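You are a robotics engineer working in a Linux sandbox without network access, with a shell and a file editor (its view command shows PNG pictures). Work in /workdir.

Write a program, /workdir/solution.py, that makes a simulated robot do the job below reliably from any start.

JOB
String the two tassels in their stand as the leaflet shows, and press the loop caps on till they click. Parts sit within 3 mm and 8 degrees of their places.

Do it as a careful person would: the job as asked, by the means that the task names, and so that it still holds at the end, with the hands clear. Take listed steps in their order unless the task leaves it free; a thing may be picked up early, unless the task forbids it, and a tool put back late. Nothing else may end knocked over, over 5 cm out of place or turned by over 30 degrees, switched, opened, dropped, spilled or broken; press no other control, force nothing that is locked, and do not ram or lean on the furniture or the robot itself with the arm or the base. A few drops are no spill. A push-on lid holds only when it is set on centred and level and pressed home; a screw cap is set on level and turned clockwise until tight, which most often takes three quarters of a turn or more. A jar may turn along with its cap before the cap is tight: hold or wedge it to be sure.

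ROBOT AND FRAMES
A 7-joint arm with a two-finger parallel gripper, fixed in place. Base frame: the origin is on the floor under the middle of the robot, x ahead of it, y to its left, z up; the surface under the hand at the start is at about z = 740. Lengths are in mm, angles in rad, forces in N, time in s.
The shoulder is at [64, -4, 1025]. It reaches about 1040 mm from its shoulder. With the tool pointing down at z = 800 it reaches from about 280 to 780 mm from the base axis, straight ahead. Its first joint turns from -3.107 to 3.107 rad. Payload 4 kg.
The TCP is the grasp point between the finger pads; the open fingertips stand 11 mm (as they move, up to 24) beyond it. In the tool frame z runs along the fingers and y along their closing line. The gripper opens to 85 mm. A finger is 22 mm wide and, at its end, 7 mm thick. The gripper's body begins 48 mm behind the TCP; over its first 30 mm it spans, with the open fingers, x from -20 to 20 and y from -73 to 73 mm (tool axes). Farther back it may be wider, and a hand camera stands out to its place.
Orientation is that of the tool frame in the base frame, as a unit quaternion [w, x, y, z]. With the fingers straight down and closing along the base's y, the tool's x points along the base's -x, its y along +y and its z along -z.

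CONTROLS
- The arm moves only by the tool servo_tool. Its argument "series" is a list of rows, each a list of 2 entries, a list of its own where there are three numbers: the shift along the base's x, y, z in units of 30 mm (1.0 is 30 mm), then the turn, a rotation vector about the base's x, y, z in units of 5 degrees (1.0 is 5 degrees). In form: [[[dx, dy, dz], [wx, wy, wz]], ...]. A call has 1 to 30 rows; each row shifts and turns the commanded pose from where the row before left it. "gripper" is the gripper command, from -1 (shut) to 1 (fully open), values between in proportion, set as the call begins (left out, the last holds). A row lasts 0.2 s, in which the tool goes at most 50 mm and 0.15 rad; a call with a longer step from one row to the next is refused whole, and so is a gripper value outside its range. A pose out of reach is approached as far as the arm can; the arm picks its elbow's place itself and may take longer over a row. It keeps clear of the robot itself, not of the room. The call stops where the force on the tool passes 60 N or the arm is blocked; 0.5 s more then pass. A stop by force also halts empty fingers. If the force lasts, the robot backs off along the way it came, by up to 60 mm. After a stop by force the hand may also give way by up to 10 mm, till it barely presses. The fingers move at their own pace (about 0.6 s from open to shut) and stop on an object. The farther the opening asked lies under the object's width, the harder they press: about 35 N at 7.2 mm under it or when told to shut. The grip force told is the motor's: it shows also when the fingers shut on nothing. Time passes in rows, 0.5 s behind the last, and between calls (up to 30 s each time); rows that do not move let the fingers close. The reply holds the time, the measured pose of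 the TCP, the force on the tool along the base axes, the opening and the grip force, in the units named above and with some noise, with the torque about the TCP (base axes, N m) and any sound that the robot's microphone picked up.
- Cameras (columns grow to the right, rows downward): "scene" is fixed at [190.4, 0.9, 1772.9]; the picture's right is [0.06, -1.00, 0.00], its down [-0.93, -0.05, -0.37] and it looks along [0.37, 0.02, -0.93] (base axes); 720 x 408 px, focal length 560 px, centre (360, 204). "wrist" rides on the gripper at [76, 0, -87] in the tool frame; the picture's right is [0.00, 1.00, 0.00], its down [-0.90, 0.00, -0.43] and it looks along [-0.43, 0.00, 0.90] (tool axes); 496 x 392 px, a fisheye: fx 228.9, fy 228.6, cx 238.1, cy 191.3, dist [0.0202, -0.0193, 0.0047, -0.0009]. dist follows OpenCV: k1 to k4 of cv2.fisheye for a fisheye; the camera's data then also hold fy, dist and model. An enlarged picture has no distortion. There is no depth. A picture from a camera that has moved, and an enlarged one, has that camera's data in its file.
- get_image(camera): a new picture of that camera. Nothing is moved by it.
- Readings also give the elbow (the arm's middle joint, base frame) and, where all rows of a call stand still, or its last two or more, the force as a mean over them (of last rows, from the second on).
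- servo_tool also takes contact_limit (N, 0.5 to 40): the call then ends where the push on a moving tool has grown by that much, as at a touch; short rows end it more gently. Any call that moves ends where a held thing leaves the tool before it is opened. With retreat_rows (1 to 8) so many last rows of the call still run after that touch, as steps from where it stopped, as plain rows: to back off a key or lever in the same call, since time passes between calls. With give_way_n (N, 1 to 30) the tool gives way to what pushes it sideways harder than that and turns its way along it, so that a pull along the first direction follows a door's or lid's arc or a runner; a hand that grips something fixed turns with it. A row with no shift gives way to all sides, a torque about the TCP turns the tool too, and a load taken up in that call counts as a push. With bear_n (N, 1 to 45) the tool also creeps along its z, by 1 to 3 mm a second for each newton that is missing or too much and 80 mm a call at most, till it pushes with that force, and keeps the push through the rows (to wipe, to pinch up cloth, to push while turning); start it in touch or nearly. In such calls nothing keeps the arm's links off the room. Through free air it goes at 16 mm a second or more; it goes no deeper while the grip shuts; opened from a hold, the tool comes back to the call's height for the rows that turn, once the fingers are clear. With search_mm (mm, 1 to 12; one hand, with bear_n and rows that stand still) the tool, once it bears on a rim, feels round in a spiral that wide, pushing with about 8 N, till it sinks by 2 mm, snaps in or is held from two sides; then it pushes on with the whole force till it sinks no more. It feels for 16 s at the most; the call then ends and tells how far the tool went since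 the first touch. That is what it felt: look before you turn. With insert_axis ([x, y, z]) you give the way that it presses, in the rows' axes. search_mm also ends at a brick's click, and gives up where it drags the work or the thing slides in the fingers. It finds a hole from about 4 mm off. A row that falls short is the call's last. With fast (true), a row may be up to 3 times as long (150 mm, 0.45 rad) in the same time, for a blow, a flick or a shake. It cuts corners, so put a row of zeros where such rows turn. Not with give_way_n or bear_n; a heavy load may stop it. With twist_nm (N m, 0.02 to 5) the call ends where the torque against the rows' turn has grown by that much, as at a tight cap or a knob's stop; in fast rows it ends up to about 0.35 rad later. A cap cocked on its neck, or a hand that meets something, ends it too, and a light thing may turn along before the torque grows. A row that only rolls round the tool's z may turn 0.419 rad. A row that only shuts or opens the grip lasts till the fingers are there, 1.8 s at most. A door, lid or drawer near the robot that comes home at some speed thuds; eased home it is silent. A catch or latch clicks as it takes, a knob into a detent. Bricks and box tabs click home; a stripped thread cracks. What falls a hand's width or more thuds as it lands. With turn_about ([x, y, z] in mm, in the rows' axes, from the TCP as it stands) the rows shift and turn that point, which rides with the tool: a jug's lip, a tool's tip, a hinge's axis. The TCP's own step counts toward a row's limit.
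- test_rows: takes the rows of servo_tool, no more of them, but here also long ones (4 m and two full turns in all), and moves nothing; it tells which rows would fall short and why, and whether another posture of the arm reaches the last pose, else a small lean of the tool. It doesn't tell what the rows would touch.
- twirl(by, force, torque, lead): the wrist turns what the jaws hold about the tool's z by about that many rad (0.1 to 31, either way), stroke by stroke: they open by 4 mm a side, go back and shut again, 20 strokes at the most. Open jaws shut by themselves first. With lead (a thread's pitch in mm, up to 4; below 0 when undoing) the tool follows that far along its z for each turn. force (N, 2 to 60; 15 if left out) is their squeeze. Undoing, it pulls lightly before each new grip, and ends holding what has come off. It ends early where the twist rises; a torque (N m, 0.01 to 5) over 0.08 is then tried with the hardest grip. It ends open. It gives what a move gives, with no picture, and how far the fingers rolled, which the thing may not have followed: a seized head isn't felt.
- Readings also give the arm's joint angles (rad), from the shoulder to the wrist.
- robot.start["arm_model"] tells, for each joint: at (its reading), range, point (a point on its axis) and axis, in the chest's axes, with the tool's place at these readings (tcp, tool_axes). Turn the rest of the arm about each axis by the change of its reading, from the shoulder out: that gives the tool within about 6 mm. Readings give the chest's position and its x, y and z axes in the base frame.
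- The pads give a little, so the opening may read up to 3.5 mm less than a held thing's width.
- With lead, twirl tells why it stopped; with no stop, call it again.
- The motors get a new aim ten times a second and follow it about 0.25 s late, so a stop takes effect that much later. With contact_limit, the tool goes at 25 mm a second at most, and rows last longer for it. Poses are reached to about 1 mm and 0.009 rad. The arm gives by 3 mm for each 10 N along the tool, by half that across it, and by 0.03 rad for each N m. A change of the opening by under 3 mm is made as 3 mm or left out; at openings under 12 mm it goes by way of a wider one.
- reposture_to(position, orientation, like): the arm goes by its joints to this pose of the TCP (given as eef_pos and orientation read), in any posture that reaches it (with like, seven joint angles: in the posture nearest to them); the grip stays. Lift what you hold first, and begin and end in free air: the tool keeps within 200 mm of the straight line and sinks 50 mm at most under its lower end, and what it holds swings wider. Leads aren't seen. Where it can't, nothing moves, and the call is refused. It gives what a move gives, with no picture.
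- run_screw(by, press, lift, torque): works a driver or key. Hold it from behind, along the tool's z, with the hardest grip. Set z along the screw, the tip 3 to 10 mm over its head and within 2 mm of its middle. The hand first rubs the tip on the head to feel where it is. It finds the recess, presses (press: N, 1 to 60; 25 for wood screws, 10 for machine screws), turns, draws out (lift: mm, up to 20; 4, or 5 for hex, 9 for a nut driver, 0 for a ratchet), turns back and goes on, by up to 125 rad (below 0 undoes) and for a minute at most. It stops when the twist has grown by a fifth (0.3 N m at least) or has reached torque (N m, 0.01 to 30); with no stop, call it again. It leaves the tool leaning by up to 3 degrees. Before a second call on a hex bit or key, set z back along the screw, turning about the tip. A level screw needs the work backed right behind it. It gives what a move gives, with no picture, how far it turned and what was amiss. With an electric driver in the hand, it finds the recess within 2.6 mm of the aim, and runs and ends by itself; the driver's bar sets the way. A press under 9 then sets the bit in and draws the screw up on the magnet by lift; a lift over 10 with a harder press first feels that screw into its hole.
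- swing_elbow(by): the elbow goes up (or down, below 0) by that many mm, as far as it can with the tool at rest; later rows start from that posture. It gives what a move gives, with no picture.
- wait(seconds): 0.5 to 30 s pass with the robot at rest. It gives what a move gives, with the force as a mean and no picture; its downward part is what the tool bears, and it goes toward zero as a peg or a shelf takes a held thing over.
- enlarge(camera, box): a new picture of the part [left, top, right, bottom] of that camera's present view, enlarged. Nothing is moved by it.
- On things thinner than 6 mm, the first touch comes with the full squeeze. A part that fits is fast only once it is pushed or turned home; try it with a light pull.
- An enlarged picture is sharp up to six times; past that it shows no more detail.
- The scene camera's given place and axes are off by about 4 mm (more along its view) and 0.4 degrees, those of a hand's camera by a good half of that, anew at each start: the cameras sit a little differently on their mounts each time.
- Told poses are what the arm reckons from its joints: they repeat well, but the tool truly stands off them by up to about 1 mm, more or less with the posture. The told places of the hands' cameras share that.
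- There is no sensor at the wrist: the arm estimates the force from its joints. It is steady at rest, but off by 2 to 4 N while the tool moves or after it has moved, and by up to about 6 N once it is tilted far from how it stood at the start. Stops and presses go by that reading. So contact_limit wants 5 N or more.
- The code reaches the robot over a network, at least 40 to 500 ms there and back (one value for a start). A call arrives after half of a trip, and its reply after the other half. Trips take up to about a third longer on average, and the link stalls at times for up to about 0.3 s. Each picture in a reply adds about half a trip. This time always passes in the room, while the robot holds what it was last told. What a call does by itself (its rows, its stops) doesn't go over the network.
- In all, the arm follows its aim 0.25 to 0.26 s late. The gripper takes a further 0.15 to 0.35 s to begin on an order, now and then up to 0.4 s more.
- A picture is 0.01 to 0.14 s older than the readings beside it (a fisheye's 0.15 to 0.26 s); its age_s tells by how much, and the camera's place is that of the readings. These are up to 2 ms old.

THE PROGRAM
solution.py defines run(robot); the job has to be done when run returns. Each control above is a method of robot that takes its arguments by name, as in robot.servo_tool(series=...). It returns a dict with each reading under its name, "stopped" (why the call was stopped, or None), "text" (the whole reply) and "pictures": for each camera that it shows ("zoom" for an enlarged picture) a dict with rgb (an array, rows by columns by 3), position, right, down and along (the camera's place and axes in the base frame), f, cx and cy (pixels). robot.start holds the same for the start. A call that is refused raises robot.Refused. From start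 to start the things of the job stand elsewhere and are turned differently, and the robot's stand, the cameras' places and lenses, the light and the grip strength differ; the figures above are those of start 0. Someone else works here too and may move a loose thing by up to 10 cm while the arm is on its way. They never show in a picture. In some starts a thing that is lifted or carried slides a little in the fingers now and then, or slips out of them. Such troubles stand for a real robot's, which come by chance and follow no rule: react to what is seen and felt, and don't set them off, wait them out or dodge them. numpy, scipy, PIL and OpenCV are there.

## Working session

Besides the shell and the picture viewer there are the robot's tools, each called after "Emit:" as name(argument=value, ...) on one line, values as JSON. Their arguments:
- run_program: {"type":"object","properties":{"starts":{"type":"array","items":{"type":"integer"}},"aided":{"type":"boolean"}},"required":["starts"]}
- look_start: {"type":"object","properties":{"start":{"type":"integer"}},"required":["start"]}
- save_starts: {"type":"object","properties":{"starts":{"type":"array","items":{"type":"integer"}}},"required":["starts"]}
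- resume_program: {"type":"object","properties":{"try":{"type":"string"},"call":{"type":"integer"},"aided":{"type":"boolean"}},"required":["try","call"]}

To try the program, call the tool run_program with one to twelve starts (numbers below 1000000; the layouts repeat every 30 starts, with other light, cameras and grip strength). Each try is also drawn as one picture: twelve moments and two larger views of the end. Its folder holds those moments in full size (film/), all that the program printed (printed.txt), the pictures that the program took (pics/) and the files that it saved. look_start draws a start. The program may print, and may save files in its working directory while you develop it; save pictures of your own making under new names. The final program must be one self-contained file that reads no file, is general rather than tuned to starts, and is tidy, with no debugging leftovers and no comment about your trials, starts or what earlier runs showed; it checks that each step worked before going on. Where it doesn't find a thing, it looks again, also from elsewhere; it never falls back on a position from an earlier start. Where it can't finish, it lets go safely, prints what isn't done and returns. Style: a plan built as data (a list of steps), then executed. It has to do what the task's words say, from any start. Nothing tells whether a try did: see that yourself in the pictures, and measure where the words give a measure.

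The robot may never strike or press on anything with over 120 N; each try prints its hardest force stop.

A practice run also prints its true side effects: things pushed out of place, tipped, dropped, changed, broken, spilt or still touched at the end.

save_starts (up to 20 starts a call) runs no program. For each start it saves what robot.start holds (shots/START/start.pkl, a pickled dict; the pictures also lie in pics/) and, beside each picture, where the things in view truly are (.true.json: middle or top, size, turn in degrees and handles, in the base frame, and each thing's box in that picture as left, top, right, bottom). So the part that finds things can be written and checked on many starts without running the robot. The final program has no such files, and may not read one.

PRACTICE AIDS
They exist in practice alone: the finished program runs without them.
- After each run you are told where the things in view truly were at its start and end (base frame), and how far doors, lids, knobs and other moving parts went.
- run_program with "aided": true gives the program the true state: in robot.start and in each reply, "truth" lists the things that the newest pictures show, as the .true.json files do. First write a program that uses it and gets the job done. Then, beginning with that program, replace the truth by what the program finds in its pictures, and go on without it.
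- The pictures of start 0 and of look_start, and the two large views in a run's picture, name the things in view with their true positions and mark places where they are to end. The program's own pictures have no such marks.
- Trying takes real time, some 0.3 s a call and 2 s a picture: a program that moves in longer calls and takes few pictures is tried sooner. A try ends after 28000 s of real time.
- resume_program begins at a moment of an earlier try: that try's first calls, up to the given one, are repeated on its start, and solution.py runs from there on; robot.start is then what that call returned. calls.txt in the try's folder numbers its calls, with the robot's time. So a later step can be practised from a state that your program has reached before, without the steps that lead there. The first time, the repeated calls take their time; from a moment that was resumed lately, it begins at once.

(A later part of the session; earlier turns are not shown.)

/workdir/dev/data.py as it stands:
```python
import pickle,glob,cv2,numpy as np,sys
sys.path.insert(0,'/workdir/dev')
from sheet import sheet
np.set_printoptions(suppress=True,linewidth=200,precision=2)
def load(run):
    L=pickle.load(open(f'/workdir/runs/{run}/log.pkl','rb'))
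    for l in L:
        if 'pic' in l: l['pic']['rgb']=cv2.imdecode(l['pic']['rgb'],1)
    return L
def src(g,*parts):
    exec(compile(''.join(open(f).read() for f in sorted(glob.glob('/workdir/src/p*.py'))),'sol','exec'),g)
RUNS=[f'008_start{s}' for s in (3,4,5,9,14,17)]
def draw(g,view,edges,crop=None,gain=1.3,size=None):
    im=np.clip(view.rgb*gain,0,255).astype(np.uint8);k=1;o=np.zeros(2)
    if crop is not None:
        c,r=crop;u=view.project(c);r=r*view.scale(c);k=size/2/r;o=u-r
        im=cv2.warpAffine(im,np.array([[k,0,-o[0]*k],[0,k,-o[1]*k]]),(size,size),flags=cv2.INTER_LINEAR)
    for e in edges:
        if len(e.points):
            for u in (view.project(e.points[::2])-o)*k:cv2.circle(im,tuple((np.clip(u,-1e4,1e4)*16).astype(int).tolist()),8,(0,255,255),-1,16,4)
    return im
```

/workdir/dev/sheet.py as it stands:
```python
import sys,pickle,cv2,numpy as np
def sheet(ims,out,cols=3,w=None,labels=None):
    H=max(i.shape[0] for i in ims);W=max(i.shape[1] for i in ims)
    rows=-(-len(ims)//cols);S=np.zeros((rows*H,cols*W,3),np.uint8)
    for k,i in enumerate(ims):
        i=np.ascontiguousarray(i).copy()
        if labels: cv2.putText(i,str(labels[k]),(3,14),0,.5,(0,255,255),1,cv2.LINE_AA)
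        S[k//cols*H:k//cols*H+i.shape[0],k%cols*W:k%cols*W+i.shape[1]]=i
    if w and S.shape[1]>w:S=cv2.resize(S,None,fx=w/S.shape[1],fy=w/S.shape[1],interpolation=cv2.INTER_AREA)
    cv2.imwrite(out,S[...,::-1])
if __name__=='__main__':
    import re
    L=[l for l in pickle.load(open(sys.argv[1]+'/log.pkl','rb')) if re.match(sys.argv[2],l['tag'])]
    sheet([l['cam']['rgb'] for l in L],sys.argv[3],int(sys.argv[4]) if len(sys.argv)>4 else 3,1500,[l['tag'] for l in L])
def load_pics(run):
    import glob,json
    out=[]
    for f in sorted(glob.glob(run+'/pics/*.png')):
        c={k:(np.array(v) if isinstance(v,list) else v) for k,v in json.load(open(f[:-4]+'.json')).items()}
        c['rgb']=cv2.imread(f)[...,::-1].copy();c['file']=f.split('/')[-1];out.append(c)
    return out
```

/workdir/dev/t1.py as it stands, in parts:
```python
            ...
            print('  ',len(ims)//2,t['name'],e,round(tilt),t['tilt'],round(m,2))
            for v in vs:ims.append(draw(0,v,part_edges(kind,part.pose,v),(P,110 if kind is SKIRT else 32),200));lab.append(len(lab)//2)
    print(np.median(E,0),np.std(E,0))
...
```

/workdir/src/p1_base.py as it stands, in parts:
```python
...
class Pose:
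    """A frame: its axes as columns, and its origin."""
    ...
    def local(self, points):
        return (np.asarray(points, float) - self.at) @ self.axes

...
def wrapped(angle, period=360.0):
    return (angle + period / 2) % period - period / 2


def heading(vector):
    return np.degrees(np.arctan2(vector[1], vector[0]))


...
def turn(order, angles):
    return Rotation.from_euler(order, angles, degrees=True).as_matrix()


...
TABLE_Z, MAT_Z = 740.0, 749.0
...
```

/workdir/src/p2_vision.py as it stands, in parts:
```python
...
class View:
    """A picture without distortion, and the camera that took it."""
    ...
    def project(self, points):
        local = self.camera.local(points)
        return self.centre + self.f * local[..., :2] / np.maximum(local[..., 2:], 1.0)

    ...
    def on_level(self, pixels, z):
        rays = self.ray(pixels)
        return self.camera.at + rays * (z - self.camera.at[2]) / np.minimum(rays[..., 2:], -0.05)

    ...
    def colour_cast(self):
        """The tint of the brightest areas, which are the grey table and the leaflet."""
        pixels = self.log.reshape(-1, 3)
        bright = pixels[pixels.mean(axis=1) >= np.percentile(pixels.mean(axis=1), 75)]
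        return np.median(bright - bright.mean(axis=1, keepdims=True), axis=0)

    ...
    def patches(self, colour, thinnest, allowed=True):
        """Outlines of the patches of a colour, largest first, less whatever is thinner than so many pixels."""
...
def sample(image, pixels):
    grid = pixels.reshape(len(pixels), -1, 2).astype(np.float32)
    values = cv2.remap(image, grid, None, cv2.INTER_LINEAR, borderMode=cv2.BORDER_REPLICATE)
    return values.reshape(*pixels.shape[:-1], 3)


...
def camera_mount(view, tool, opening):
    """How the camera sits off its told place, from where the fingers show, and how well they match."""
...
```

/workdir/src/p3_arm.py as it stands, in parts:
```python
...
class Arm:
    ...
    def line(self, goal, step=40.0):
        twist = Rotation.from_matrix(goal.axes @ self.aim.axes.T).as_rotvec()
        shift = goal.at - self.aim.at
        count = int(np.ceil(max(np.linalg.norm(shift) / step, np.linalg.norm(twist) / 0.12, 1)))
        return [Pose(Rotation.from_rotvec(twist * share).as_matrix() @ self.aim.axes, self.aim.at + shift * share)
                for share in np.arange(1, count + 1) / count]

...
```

```bash
cd /workdir/dev && sed -i 's/else 32),200))/else 32),size=200))/' t1.py && time python t1.py
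```

```text
008_start3 [ 1.96 -0.49  0.88] [ 0.01 -0.02 -0.08] 1.0 0.05
   0 collar [-0.39  0.22  1.85] 6 0 1.0
   1 bell mould [-0.69 -0.21 -0.17] 18 18 0.92
   2 loop cap [-0.85 -0.79  2.14] 99 90 0.76
[-0.59 -0.43  0.34  0.37  1.  ] [0.13 0.39 0.85 2.72 0.07]
008_start4 [ 0.97 -0.42  3.8 ] [0.01 0.01 0.03] 1.0 0.05
   3 ball mould [-1.1   0.53  0.29] 83 83 1.0
[-0.8   0.23 -0.06  0.32  1.  ] [0.26 0.27 0.71 1.03 0.05]
008_start5 [1.95 0.41 0.59] [ 0.01 -0.01 -0.04] 1.0 0.05
   4 collar [-0.09 -0.77  0.27] 5 0 1.0
[-0.36 -0.39  0.13  0.46  1.  ] [0.24 0.43 0.86 1.1  0.04]
008_start9 [ 1.12 -0.57 -2.73] [0.   0.02 0.05] 1.0 0.05
   5 disc bead [ 0.59 -1.04  0.49] 41 44 1.0
   6 collar [ 0.51 -1.24 -0.75] 33 30 1.0
   7 tassel skirt [ 0.93 -0.25  0.23] 94 94 0.97
[ 0.59 -1.03  0.62  0.35  1.  ] [0.2  0.3  0.57 1.05 0.04]
008_start14 [ 3.53 -2.04  4.38] [ 0.01 -0.03 -0.13] 0.99 0.05
   8 loop cap [-0.86  0.93 -3.27] 112 90 0.82
[-0.85  0.55  0.78  0.34  1.  ] [0.18 0.26 1.12 5.18 0.04]
008_start17 [-0.09 -1.83 -6.2 ] [ 0.   -0.01 -0.03] 1.0 0.05
   9 loop cap [-0.6   0.56 -0.67] 87 86 0.96
[-0.71  1.34  0.11  0.38  1.  ] [0.23 0.33 0.9  0.54 0.02]
real	0m6.599s
user	0m6.462s
sys	0m0.315s
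```

View /workdir/start0/pics/000_scene.png

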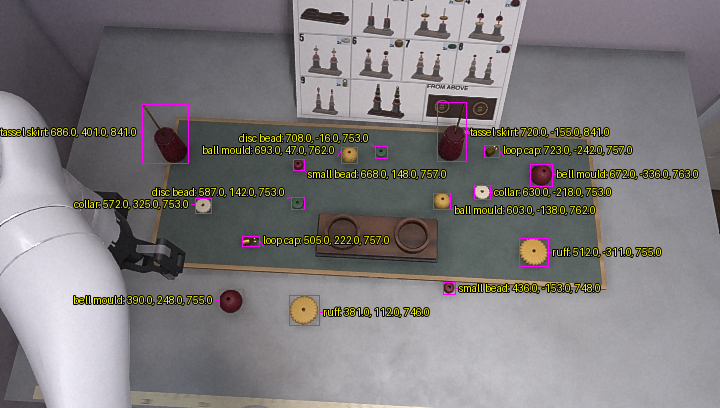

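View /workdir/a.png

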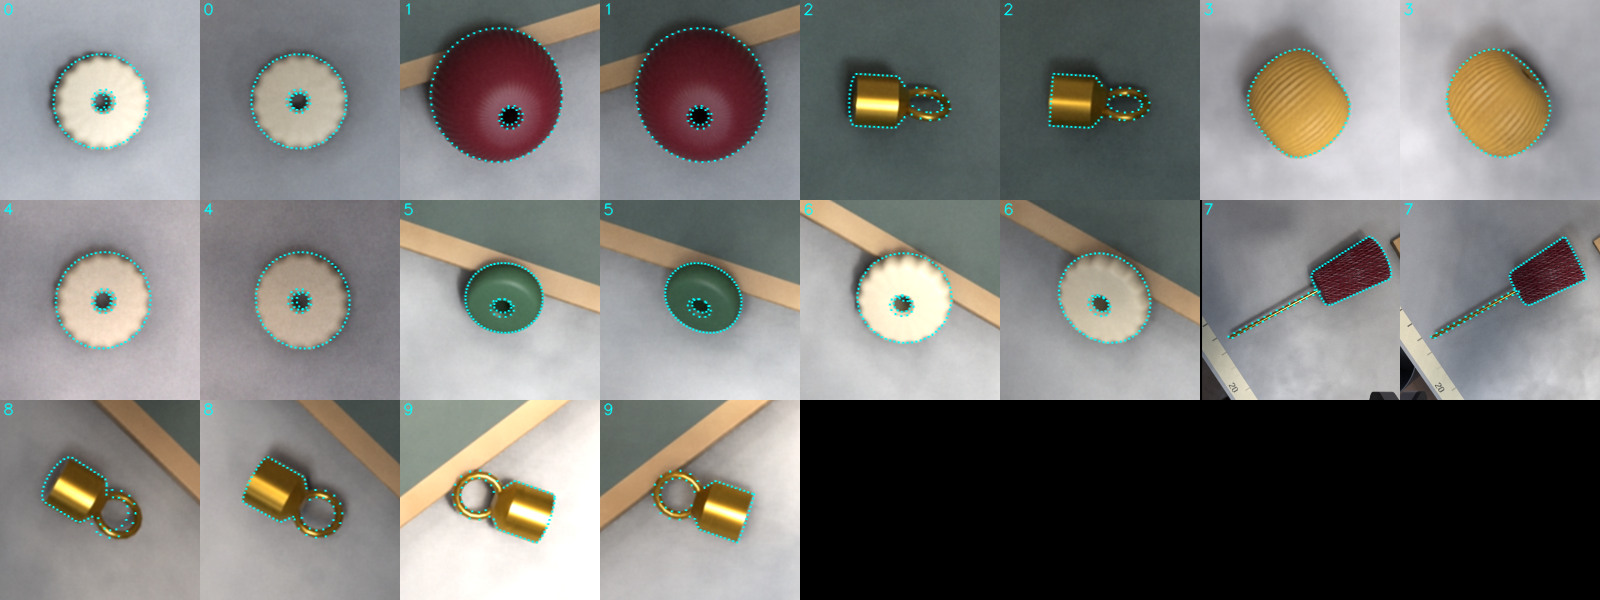

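```bash
cd /workdir/dev && cat > v1.py <<'E'
from data import *
ims=[]
for r in RUNS:
    L=load(r);ims.append(L[1]['pic']['rgb'])
for r in RUNS:
    L=load(r);W=[l for l in L if l['tag']=='wide'];ims.append(W[3]['pic']['rgb'])
sheet(ims,'../a.png',4,1600)
import glob
ims=[]
for s in range(20):
    d=pickle.load(open(f'../shots/{s}/start.pkl','rb'));ims.append(d['pictures']['scene']['rgb'])
sheet(ims,'../b.png',4,1800,list(range(20)))
E
python v1.py
```

```text
(no output)
```

View /workdir/a.png

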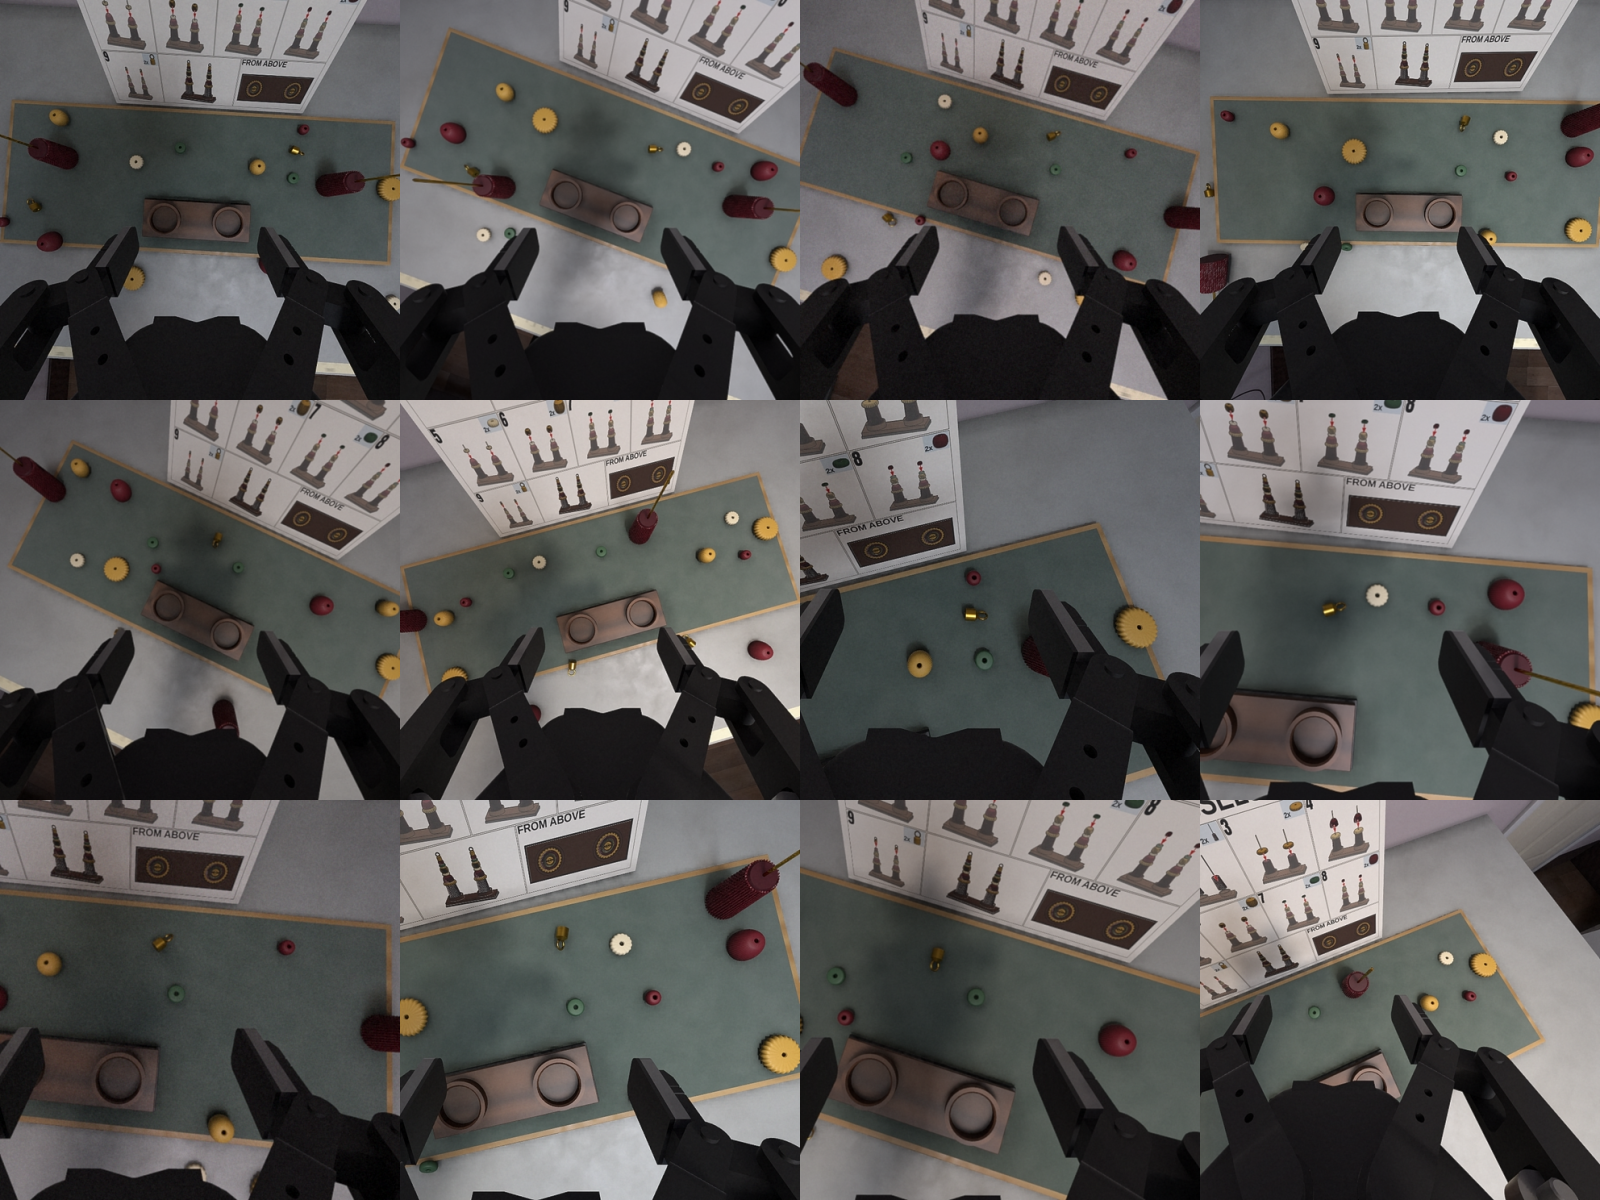

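View /workdir/b.png

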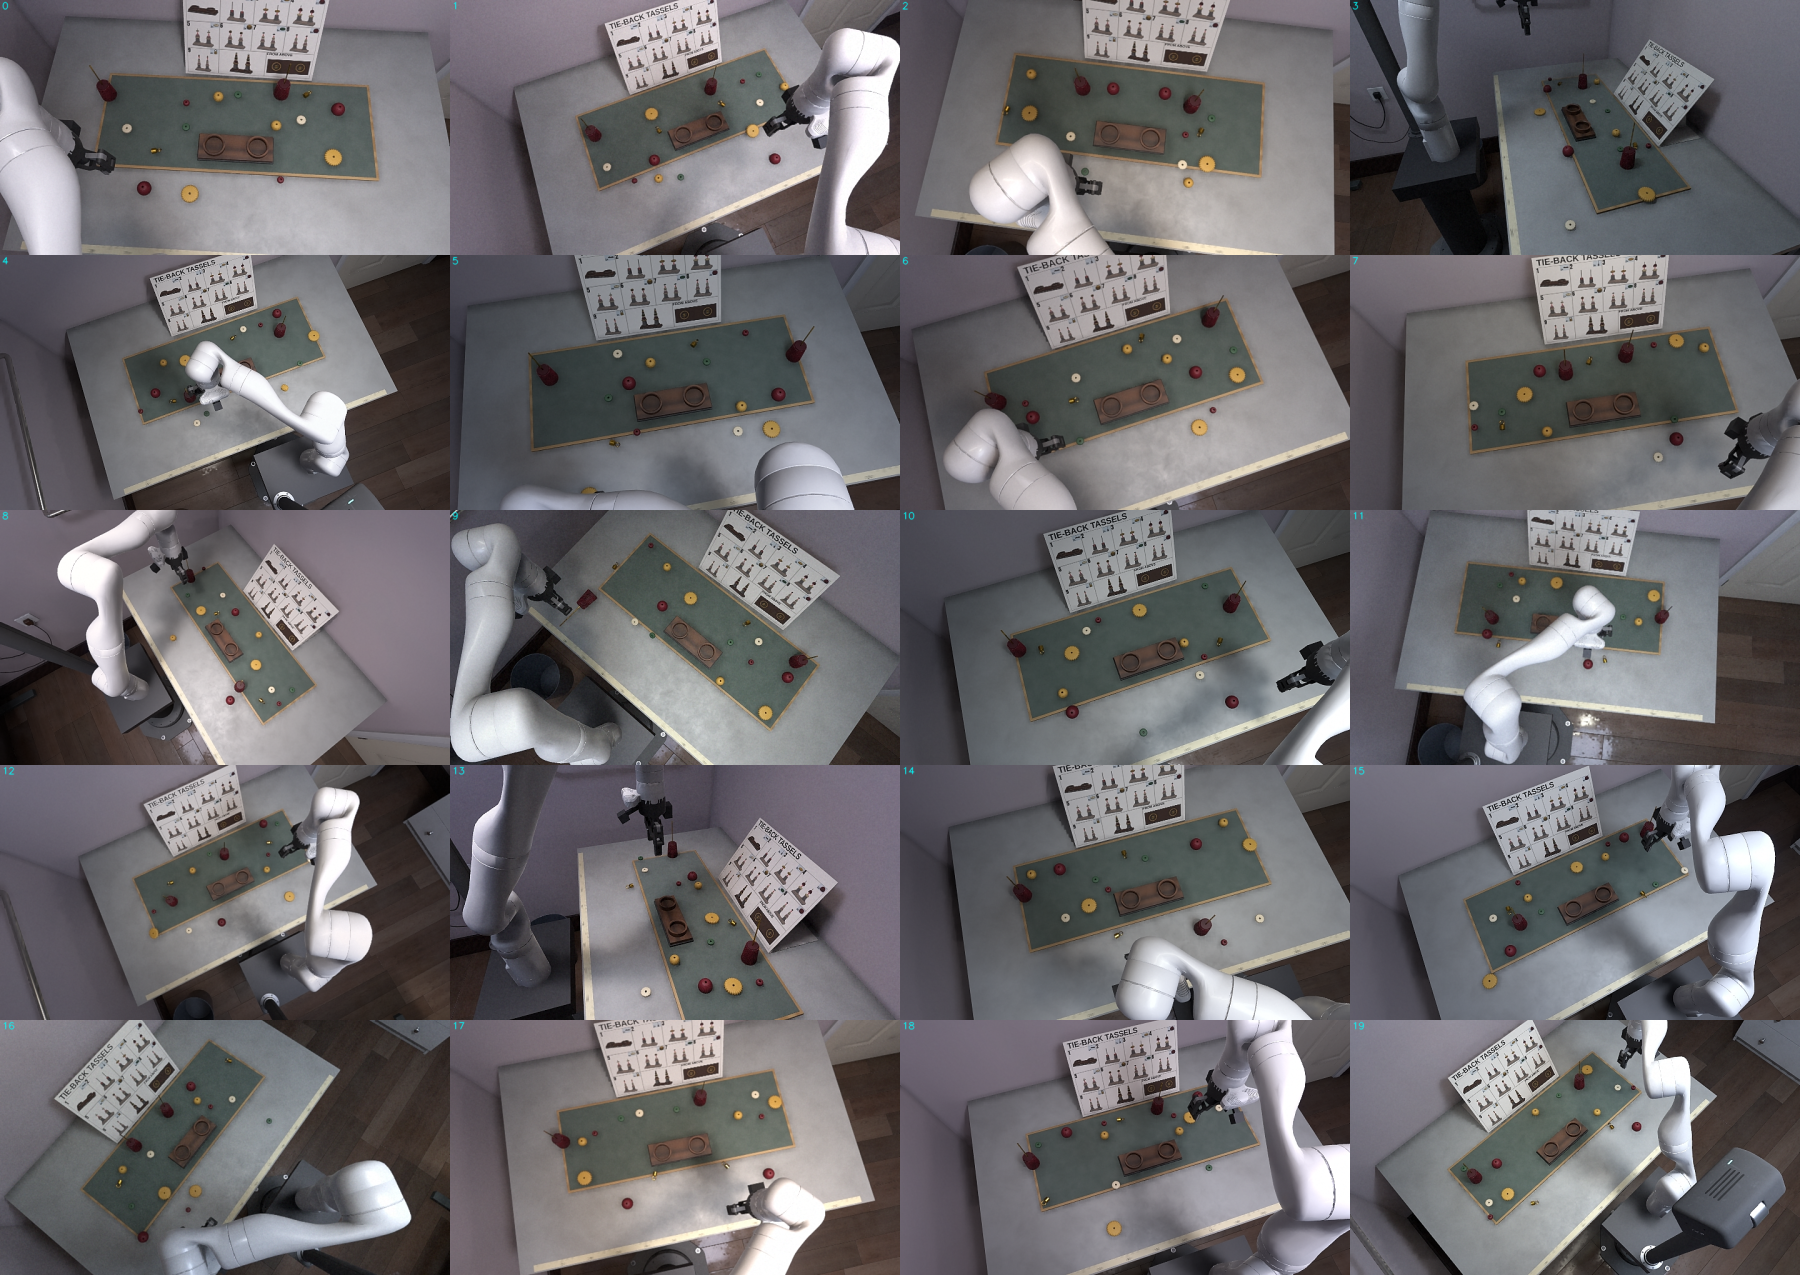

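```bash
cd /workdir/dev && cat > t2.py <<'E'
from data import *
import json
src(globals())
def felt_points(view):
    P=[view.on_level(p,MAT_Z) for p in view.patches('felt',7)]
    P=[p for p in P if cv2.contourArea(p[:,:2].astype(np.float32))>8000]
    return P
for s in range(20):
    d=pickle.load(open(f'../shots/{s}/start.pkl','rb'));pic=d['pictures']['scene']
    cast=View(pic).colour_cast();v=View(pic,None,cast)
    P=felt_points(v)
    if not P: print(s,'none',cast);continue
    (cx,cy),(w,h),a=cv2.minAreaRect(np.vstack(P)[:,:2].astype(np.float32))
    if w>h:w,h,a=h,w,a+90
    a=wrapped(a-heading((cx,cy)),180)+heading((cx,cy))
    T=json.load(open(glob.glob(f'../shots/{s}/pics/*scene.true.json')[0]));T=T if isinstance(T,list) else T['things']
    st=[t for t in T if 'stand' in t['name']]
    m=Pose(turn('Z',a),np.array([cx,cy,MAT_Z]))
    print(s,len(P),np.array([cx,cy,w,h,a]),cast,[(m.local(t['centre']),t.get('turn')) for t in st])
ims=[]
for r in RUNS:
    L=load(r);cast=View(L[1]['pic']).colour_cast();l=L[0];tool=Pose(l['R'],l['p'])
    mount,m=camera_mount(View(l['pic']),tool,l['opening'])
    V=[View(l['pic'],mount,cast) for l in L if l['tag'] in('over','wide')]
    P=sum([felt_points(v) for v in V],[])
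    (cx,cy),(w,h),a=cv2.minAreaRect(np.vstack(P)[:,:2].astype(np.float32))
    if w>h:w,h,a=h,w,a+90
    a=wrapped(a-heading((cx,cy)),180)+heading((cx,cy))
    m=Pose(turn('Z',a),np.array([cx,cy,MAT_Z]))
    print(r,np.array([cx,cy,w,h,a]))
    X,Y=np.meshgrid(np.arange(450,-200,-1.5),np.arange(480,-480,-1.5),indexing='ij')
    im=sample(V[0].rgb,V[0].project(m(np.stack([X,Y,0*X-9],-1)))).astype(np.uint8)
    for y in range(-400,401,100):cv2.line(im,(int((480-y)/1.5),0),(int((480-y)/1.5),500),(0,255,255))
    for x in range(-100,401,100):cv2.line(im,(0,int((450-x)/1.5)),(700,int((450-x)/1.5)),(0,255,255))
    ims.append(im)
sheet(ims,'../a.png',3,1920)
E
python t2.py
```

```text
0 1 [609.95 -12.54 297.14 837.82   0.12] [-0.   -0.01  0.01] []
1 1 [650.59 -60.56 298.32 838.66  -0.3 ] [ 0.   -0.02  0.01] []
2 1 [612.06 184.65 297.3  839.25  -0.16] [ 0.03 -0.01 -0.02] []
3 1 [656.39  -4.06 295.18 757.94  -0.36] [-0.04 -0.    0.06] []
4 1 [602.32 171.43 299.8  831.95   0.04] [-0.01 -0.01  0.01] []
5 1 [ 634.71 -296.33  297.68  838.12  -45.02] [-0.03 -0.01  0.04] []
6 1 [ 597.33 -117.04  313.38  835.82   -0.08] [ 0.02 -0.01 -0.01] []
7 1 [ 405.09 -500.51  312.46  840.16  -45.26] [ 0.02 -0.    0.  ] []
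8 1 [611.03  -7.58 293.73 833.61  -0.41] [ 0.01 -0.01 -0.  ] []
9 1 [600.06 -22.98 295.27 833.73   0.51] [-0.01  0.    0.01] []
10 1 [ 610.78 -117.59  296.59  837.71    0.03] [-0.03  0.    0.02] []
11 1 [ 607.64 -106.38  293.21  832.9    -0.03] [-0.03 -0.    0.03] []
12 1 [610.98  89.21 293.07 835.     0.42] [ 0.01 -0.01  0.  ] []
13 1 [615.01  71.53 300.02 825.28   0.02] [ 0.01 -0.02  0.02] []
14 1 [ 280.05 -568.67  296.53  834.54  -90.25] [-0.01 -0.    0.01] []
15 1 [610.26 131.64 297.24 840.03   0.19] [-0.05 -0.01  0.05] []
16 1 [658.75  90.1  294.26 831.7   -0.15] [-0.03  0.    0.03] []
17 1 [ 648.18 -153.72  292.83  832.15    0.04] [ 0.04 -0.01 -0.03] []
18 1 [617.75  87.2  297.19 838.76   0.03] [-0.   -0.02  0.02] []
19 1 [608.97  77.95 294.3  833.67  -0.19] [-0.01  0.    0.01] []
008_start3 [657.74  33.52 302.41 840.36   0.05]
008_start4 [603.27 184.01 310.8  839.6   -0.14]
008_start5 [ 630.62 -300.9   301.62  840.69  -45.1 ]
008_start9 [610.45 -16.84 303.53 844.4   -0.12]
008_start14 [ 283.53 -557.75  302.56  843.2   -90.03]
008_start17 [ 658.47 -165.15  302.21  840.45    0.07]
```

View /workdir/a.png

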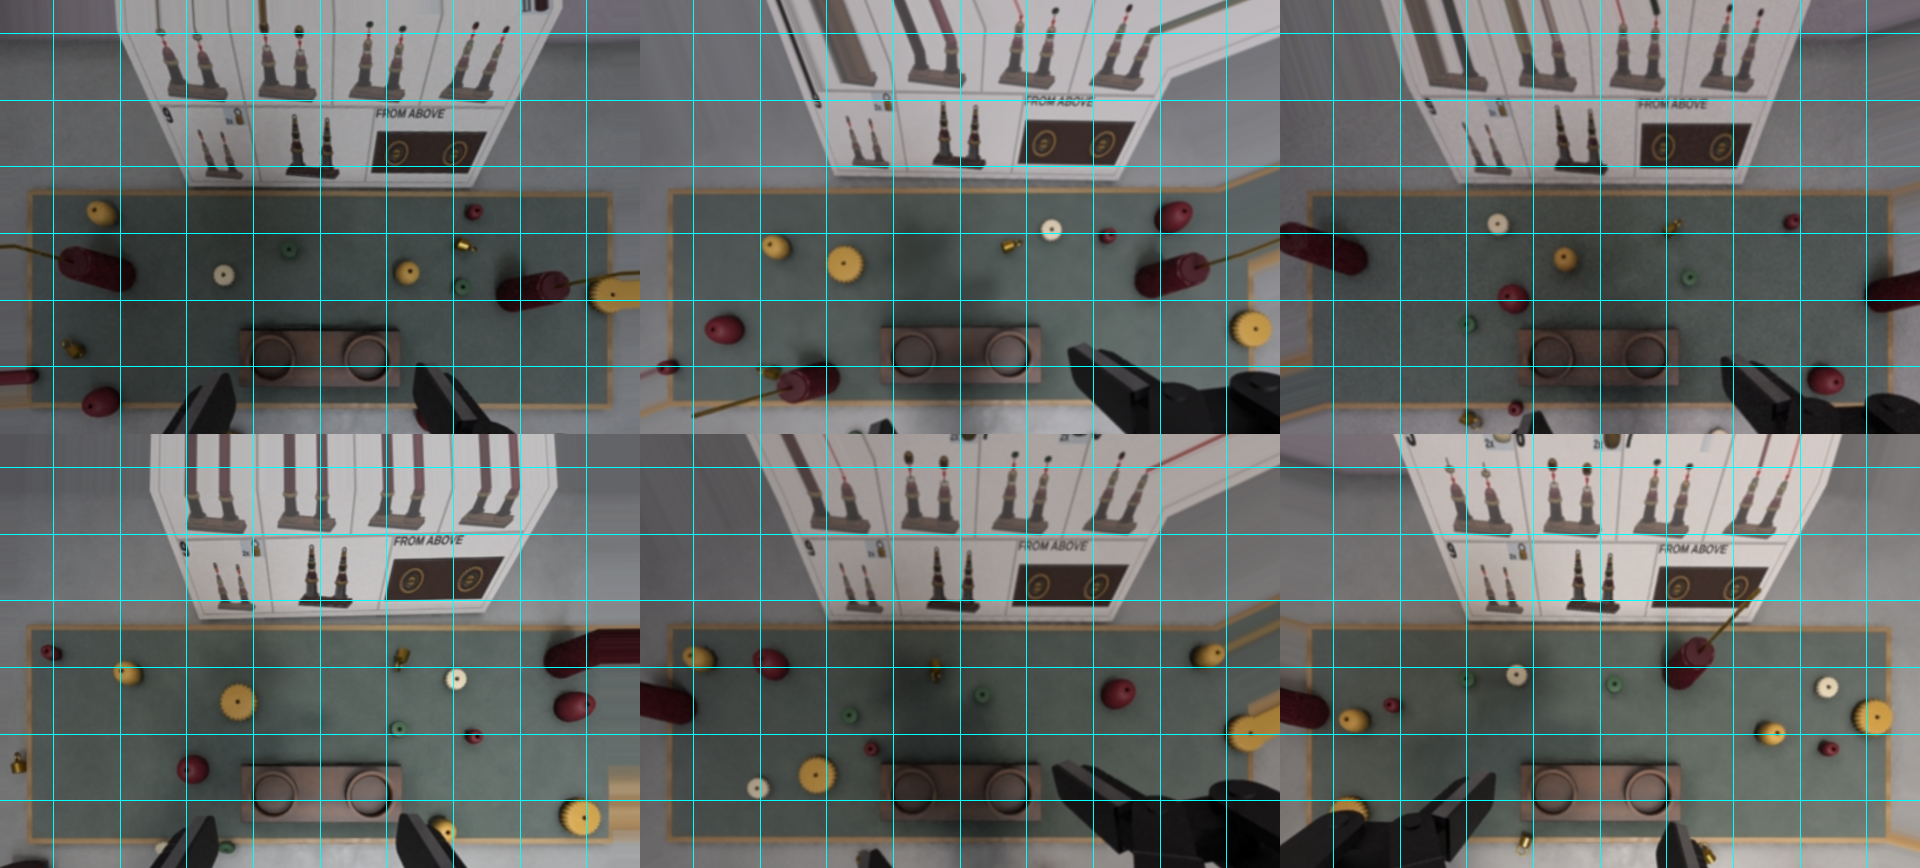

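```bash
cd /workdir/dev && cat > v2.py <<'E'
from sheet import *
P=load_pics('../runs/007_start1');P=[p for p in P if 'zoom' in p['file']]
print(len(P))
sheet([p['rgb'] for p in P[:24]],'../a.png',6,1800,[p['file'] for p in P])
E
python v2.py; cat ../runs/007_start1/printed.txt | tail -30 | cut -c1-400; python - <<'E'
import pickle
for s in range(0,20,3):
    d=pickle.load(open(f'/workdir/shots/{s}/start.pkl','rb'));print(d['chest position'],d['eef_pos'],d['arm_model']['point'][0])
print(d.keys());print(d['arm_model']['range'])
E
```

```text
21
grip 16 23.5 35.2 [0.9, -0.1, -1.9] 152.0
lift [ 702.9 -400.7  817. ] [0.4, -0.8, -4.4] 23.5 35.6 None []
rep [-0.19  0.15  0.    1.94  0.26  0.4  -0.37] [-0.162, 0.152, 0.031, 1.943, 0.232, 0.401, -0.337] [-0.5  0.5 -0.1] 158.0 None
in [ 570.7 -127.1  980.1] [1.4, -0.6, -3.4] 23.5 34.7 stopped in row 8: the force on the tool changed by as much as was asked; the commanded pose now lies on the row's line, as far along as the tool got ["stopped in row 8: the force on the tool changed by as much as was asked; the commanded pose now lies on the row's line, as far along as the tool got"]
grip 39 39.7 0.1 [1.5, -0.6, -3.4] 164.3
open [ 570.2 -127.9  979.9] [1.5, -0.6, -3.4] 39.7 0.1 None ['mean force: [1.49, -0.51, -3.42]']
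[{'name': 'tassel skirt', 'centre': [573.0, -130.0, 861.0], 'size': [50.0, 50.0, 184.0], 'yaw': 36.0, 'tilt': 0, 'foot_top_z': [769.0, 953.0]}]
rep [-0.47  0.56  0.    1.33  0.    0.59  0.  ] [-0.473, 0.562, -0.01, 1.325, 0.016, 0.593, -0.007] [ 0.1 -0.  -0.3] 168.8 None
grip 33 33.6 0.2 [1.4, -1.0, -3.3] 169.8
down [ 696.1 -320.3  776.4] [2.8, -1.4, -3.3] 33.6 0.0 None []
grip 12 20.0 35.9 [2.0, -0.3, -3.3] 176.0
lift [ 697.  -320.4  816.4] [0.0, -0.4, -5.6] 20.0 35.9 None []
rep [-0.19  0.15  0.    1.95  0.26  0.4  -0.37] [-0.162, 0.145, 0.03, 1.948, 0.246, 0.401, -0.358] [-0.1  0.1  0.4] 181.6 None
in [ 567.6 -126.9  971.5] [0.7, -0.9, -3.1] 20.0 36.2 None []
seat [ 567.8 -126.9  955.3] [1.1, -1.2, -2.3] 20.0 35.4 None []
grip 35 34.8 0.0 [1.3, -0.5, -3.5] 189.4
open [ 567.7 -127.   955.3] [1.3, -0.5, -3.5] 34.8 0.0 None ['mean force: [1.26, -0.65, -3.34]']
[{'name': 'tassel skirt', 'centre': [573.0, -130.0, 861.0], 'size': [50.0, 50.0, 184.0], 'yaw': 36.0, 'tilt': 0, 'foot_top_z': [769.0, 953.0]}, {'name': 'small bead', 'centre': [573.0, -130.0, 898.0], 'size': [21.0, 20.0, 16.0], 'yaw': -17.0, 'tilt': 0, 'foot_top_z': [890.0, 906.0]}]
Traceback (most recent call last):
  File "solution.py", line 85, in run
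    rep(a,K,np.r_[p[:2],1040],R);a.grip(w+12);to(p+15*U,R);to(p+3*U,R,step=5);to(p,R,step=2);show('down')
    ~~~^^^^^^^^^^^^^^^^^^^^^^^^^
  File "solution.py", line 61, in rep
    q=K.ik(np.array(p,float),R)[0];x=Rot.from_matrix(R).as_quat()
      ~~~~~~~~~~~~~~~~~~~~~~~~~^^^
IndexError: list index out of range
[0.0, -0.2, 1024.9] [357.3, 289.5, 1095.4] [60.0, 0.0, -128.4]
[-0.0, 0.0, 1024.7] [424.1, 259.8, 1085.1] [60.0, 0.0, -128.4]
[0.0, -0.1, 1024.8] [434.9, 149.6, 1015.6] [60.0, 0.0, -128.4]
[-0.1, 0.1, 1024.8] [312.4, 337.9, 1078.5] [60.0, 0.0, -128.4]
[0.2, 0.1, 1024.9] [484.4, -154.8, 1041.3] [60.0, 0.0, -128.4]
[-0.2, 0.1, 1024.7] [529.2, -123.4, 991.9] [60.0, 0.0, -128.4]
[-0.1, -0.0, 1024.9] [484.1, -52.7, 1081.4] [60.0, 0.0, -128.4]
dict_keys(['stopped', 'text', 'clock', 'eef_pos', 'orientation', 'wrist_force', 'moment', 'opening', 'grasp_force', 'joint angles', 'elbow', 'chest position', 'chest axes', 'pictures', 'arm_model'])
[[-3.05433, 3.05433], [-2.19911, 2.19911], [-3.05433, 3.05433], [0.03491, 2.53073], [-3.05433, 3.05433], [-2.04204, 2.04204], [-3.05433, 3.05433]]
```

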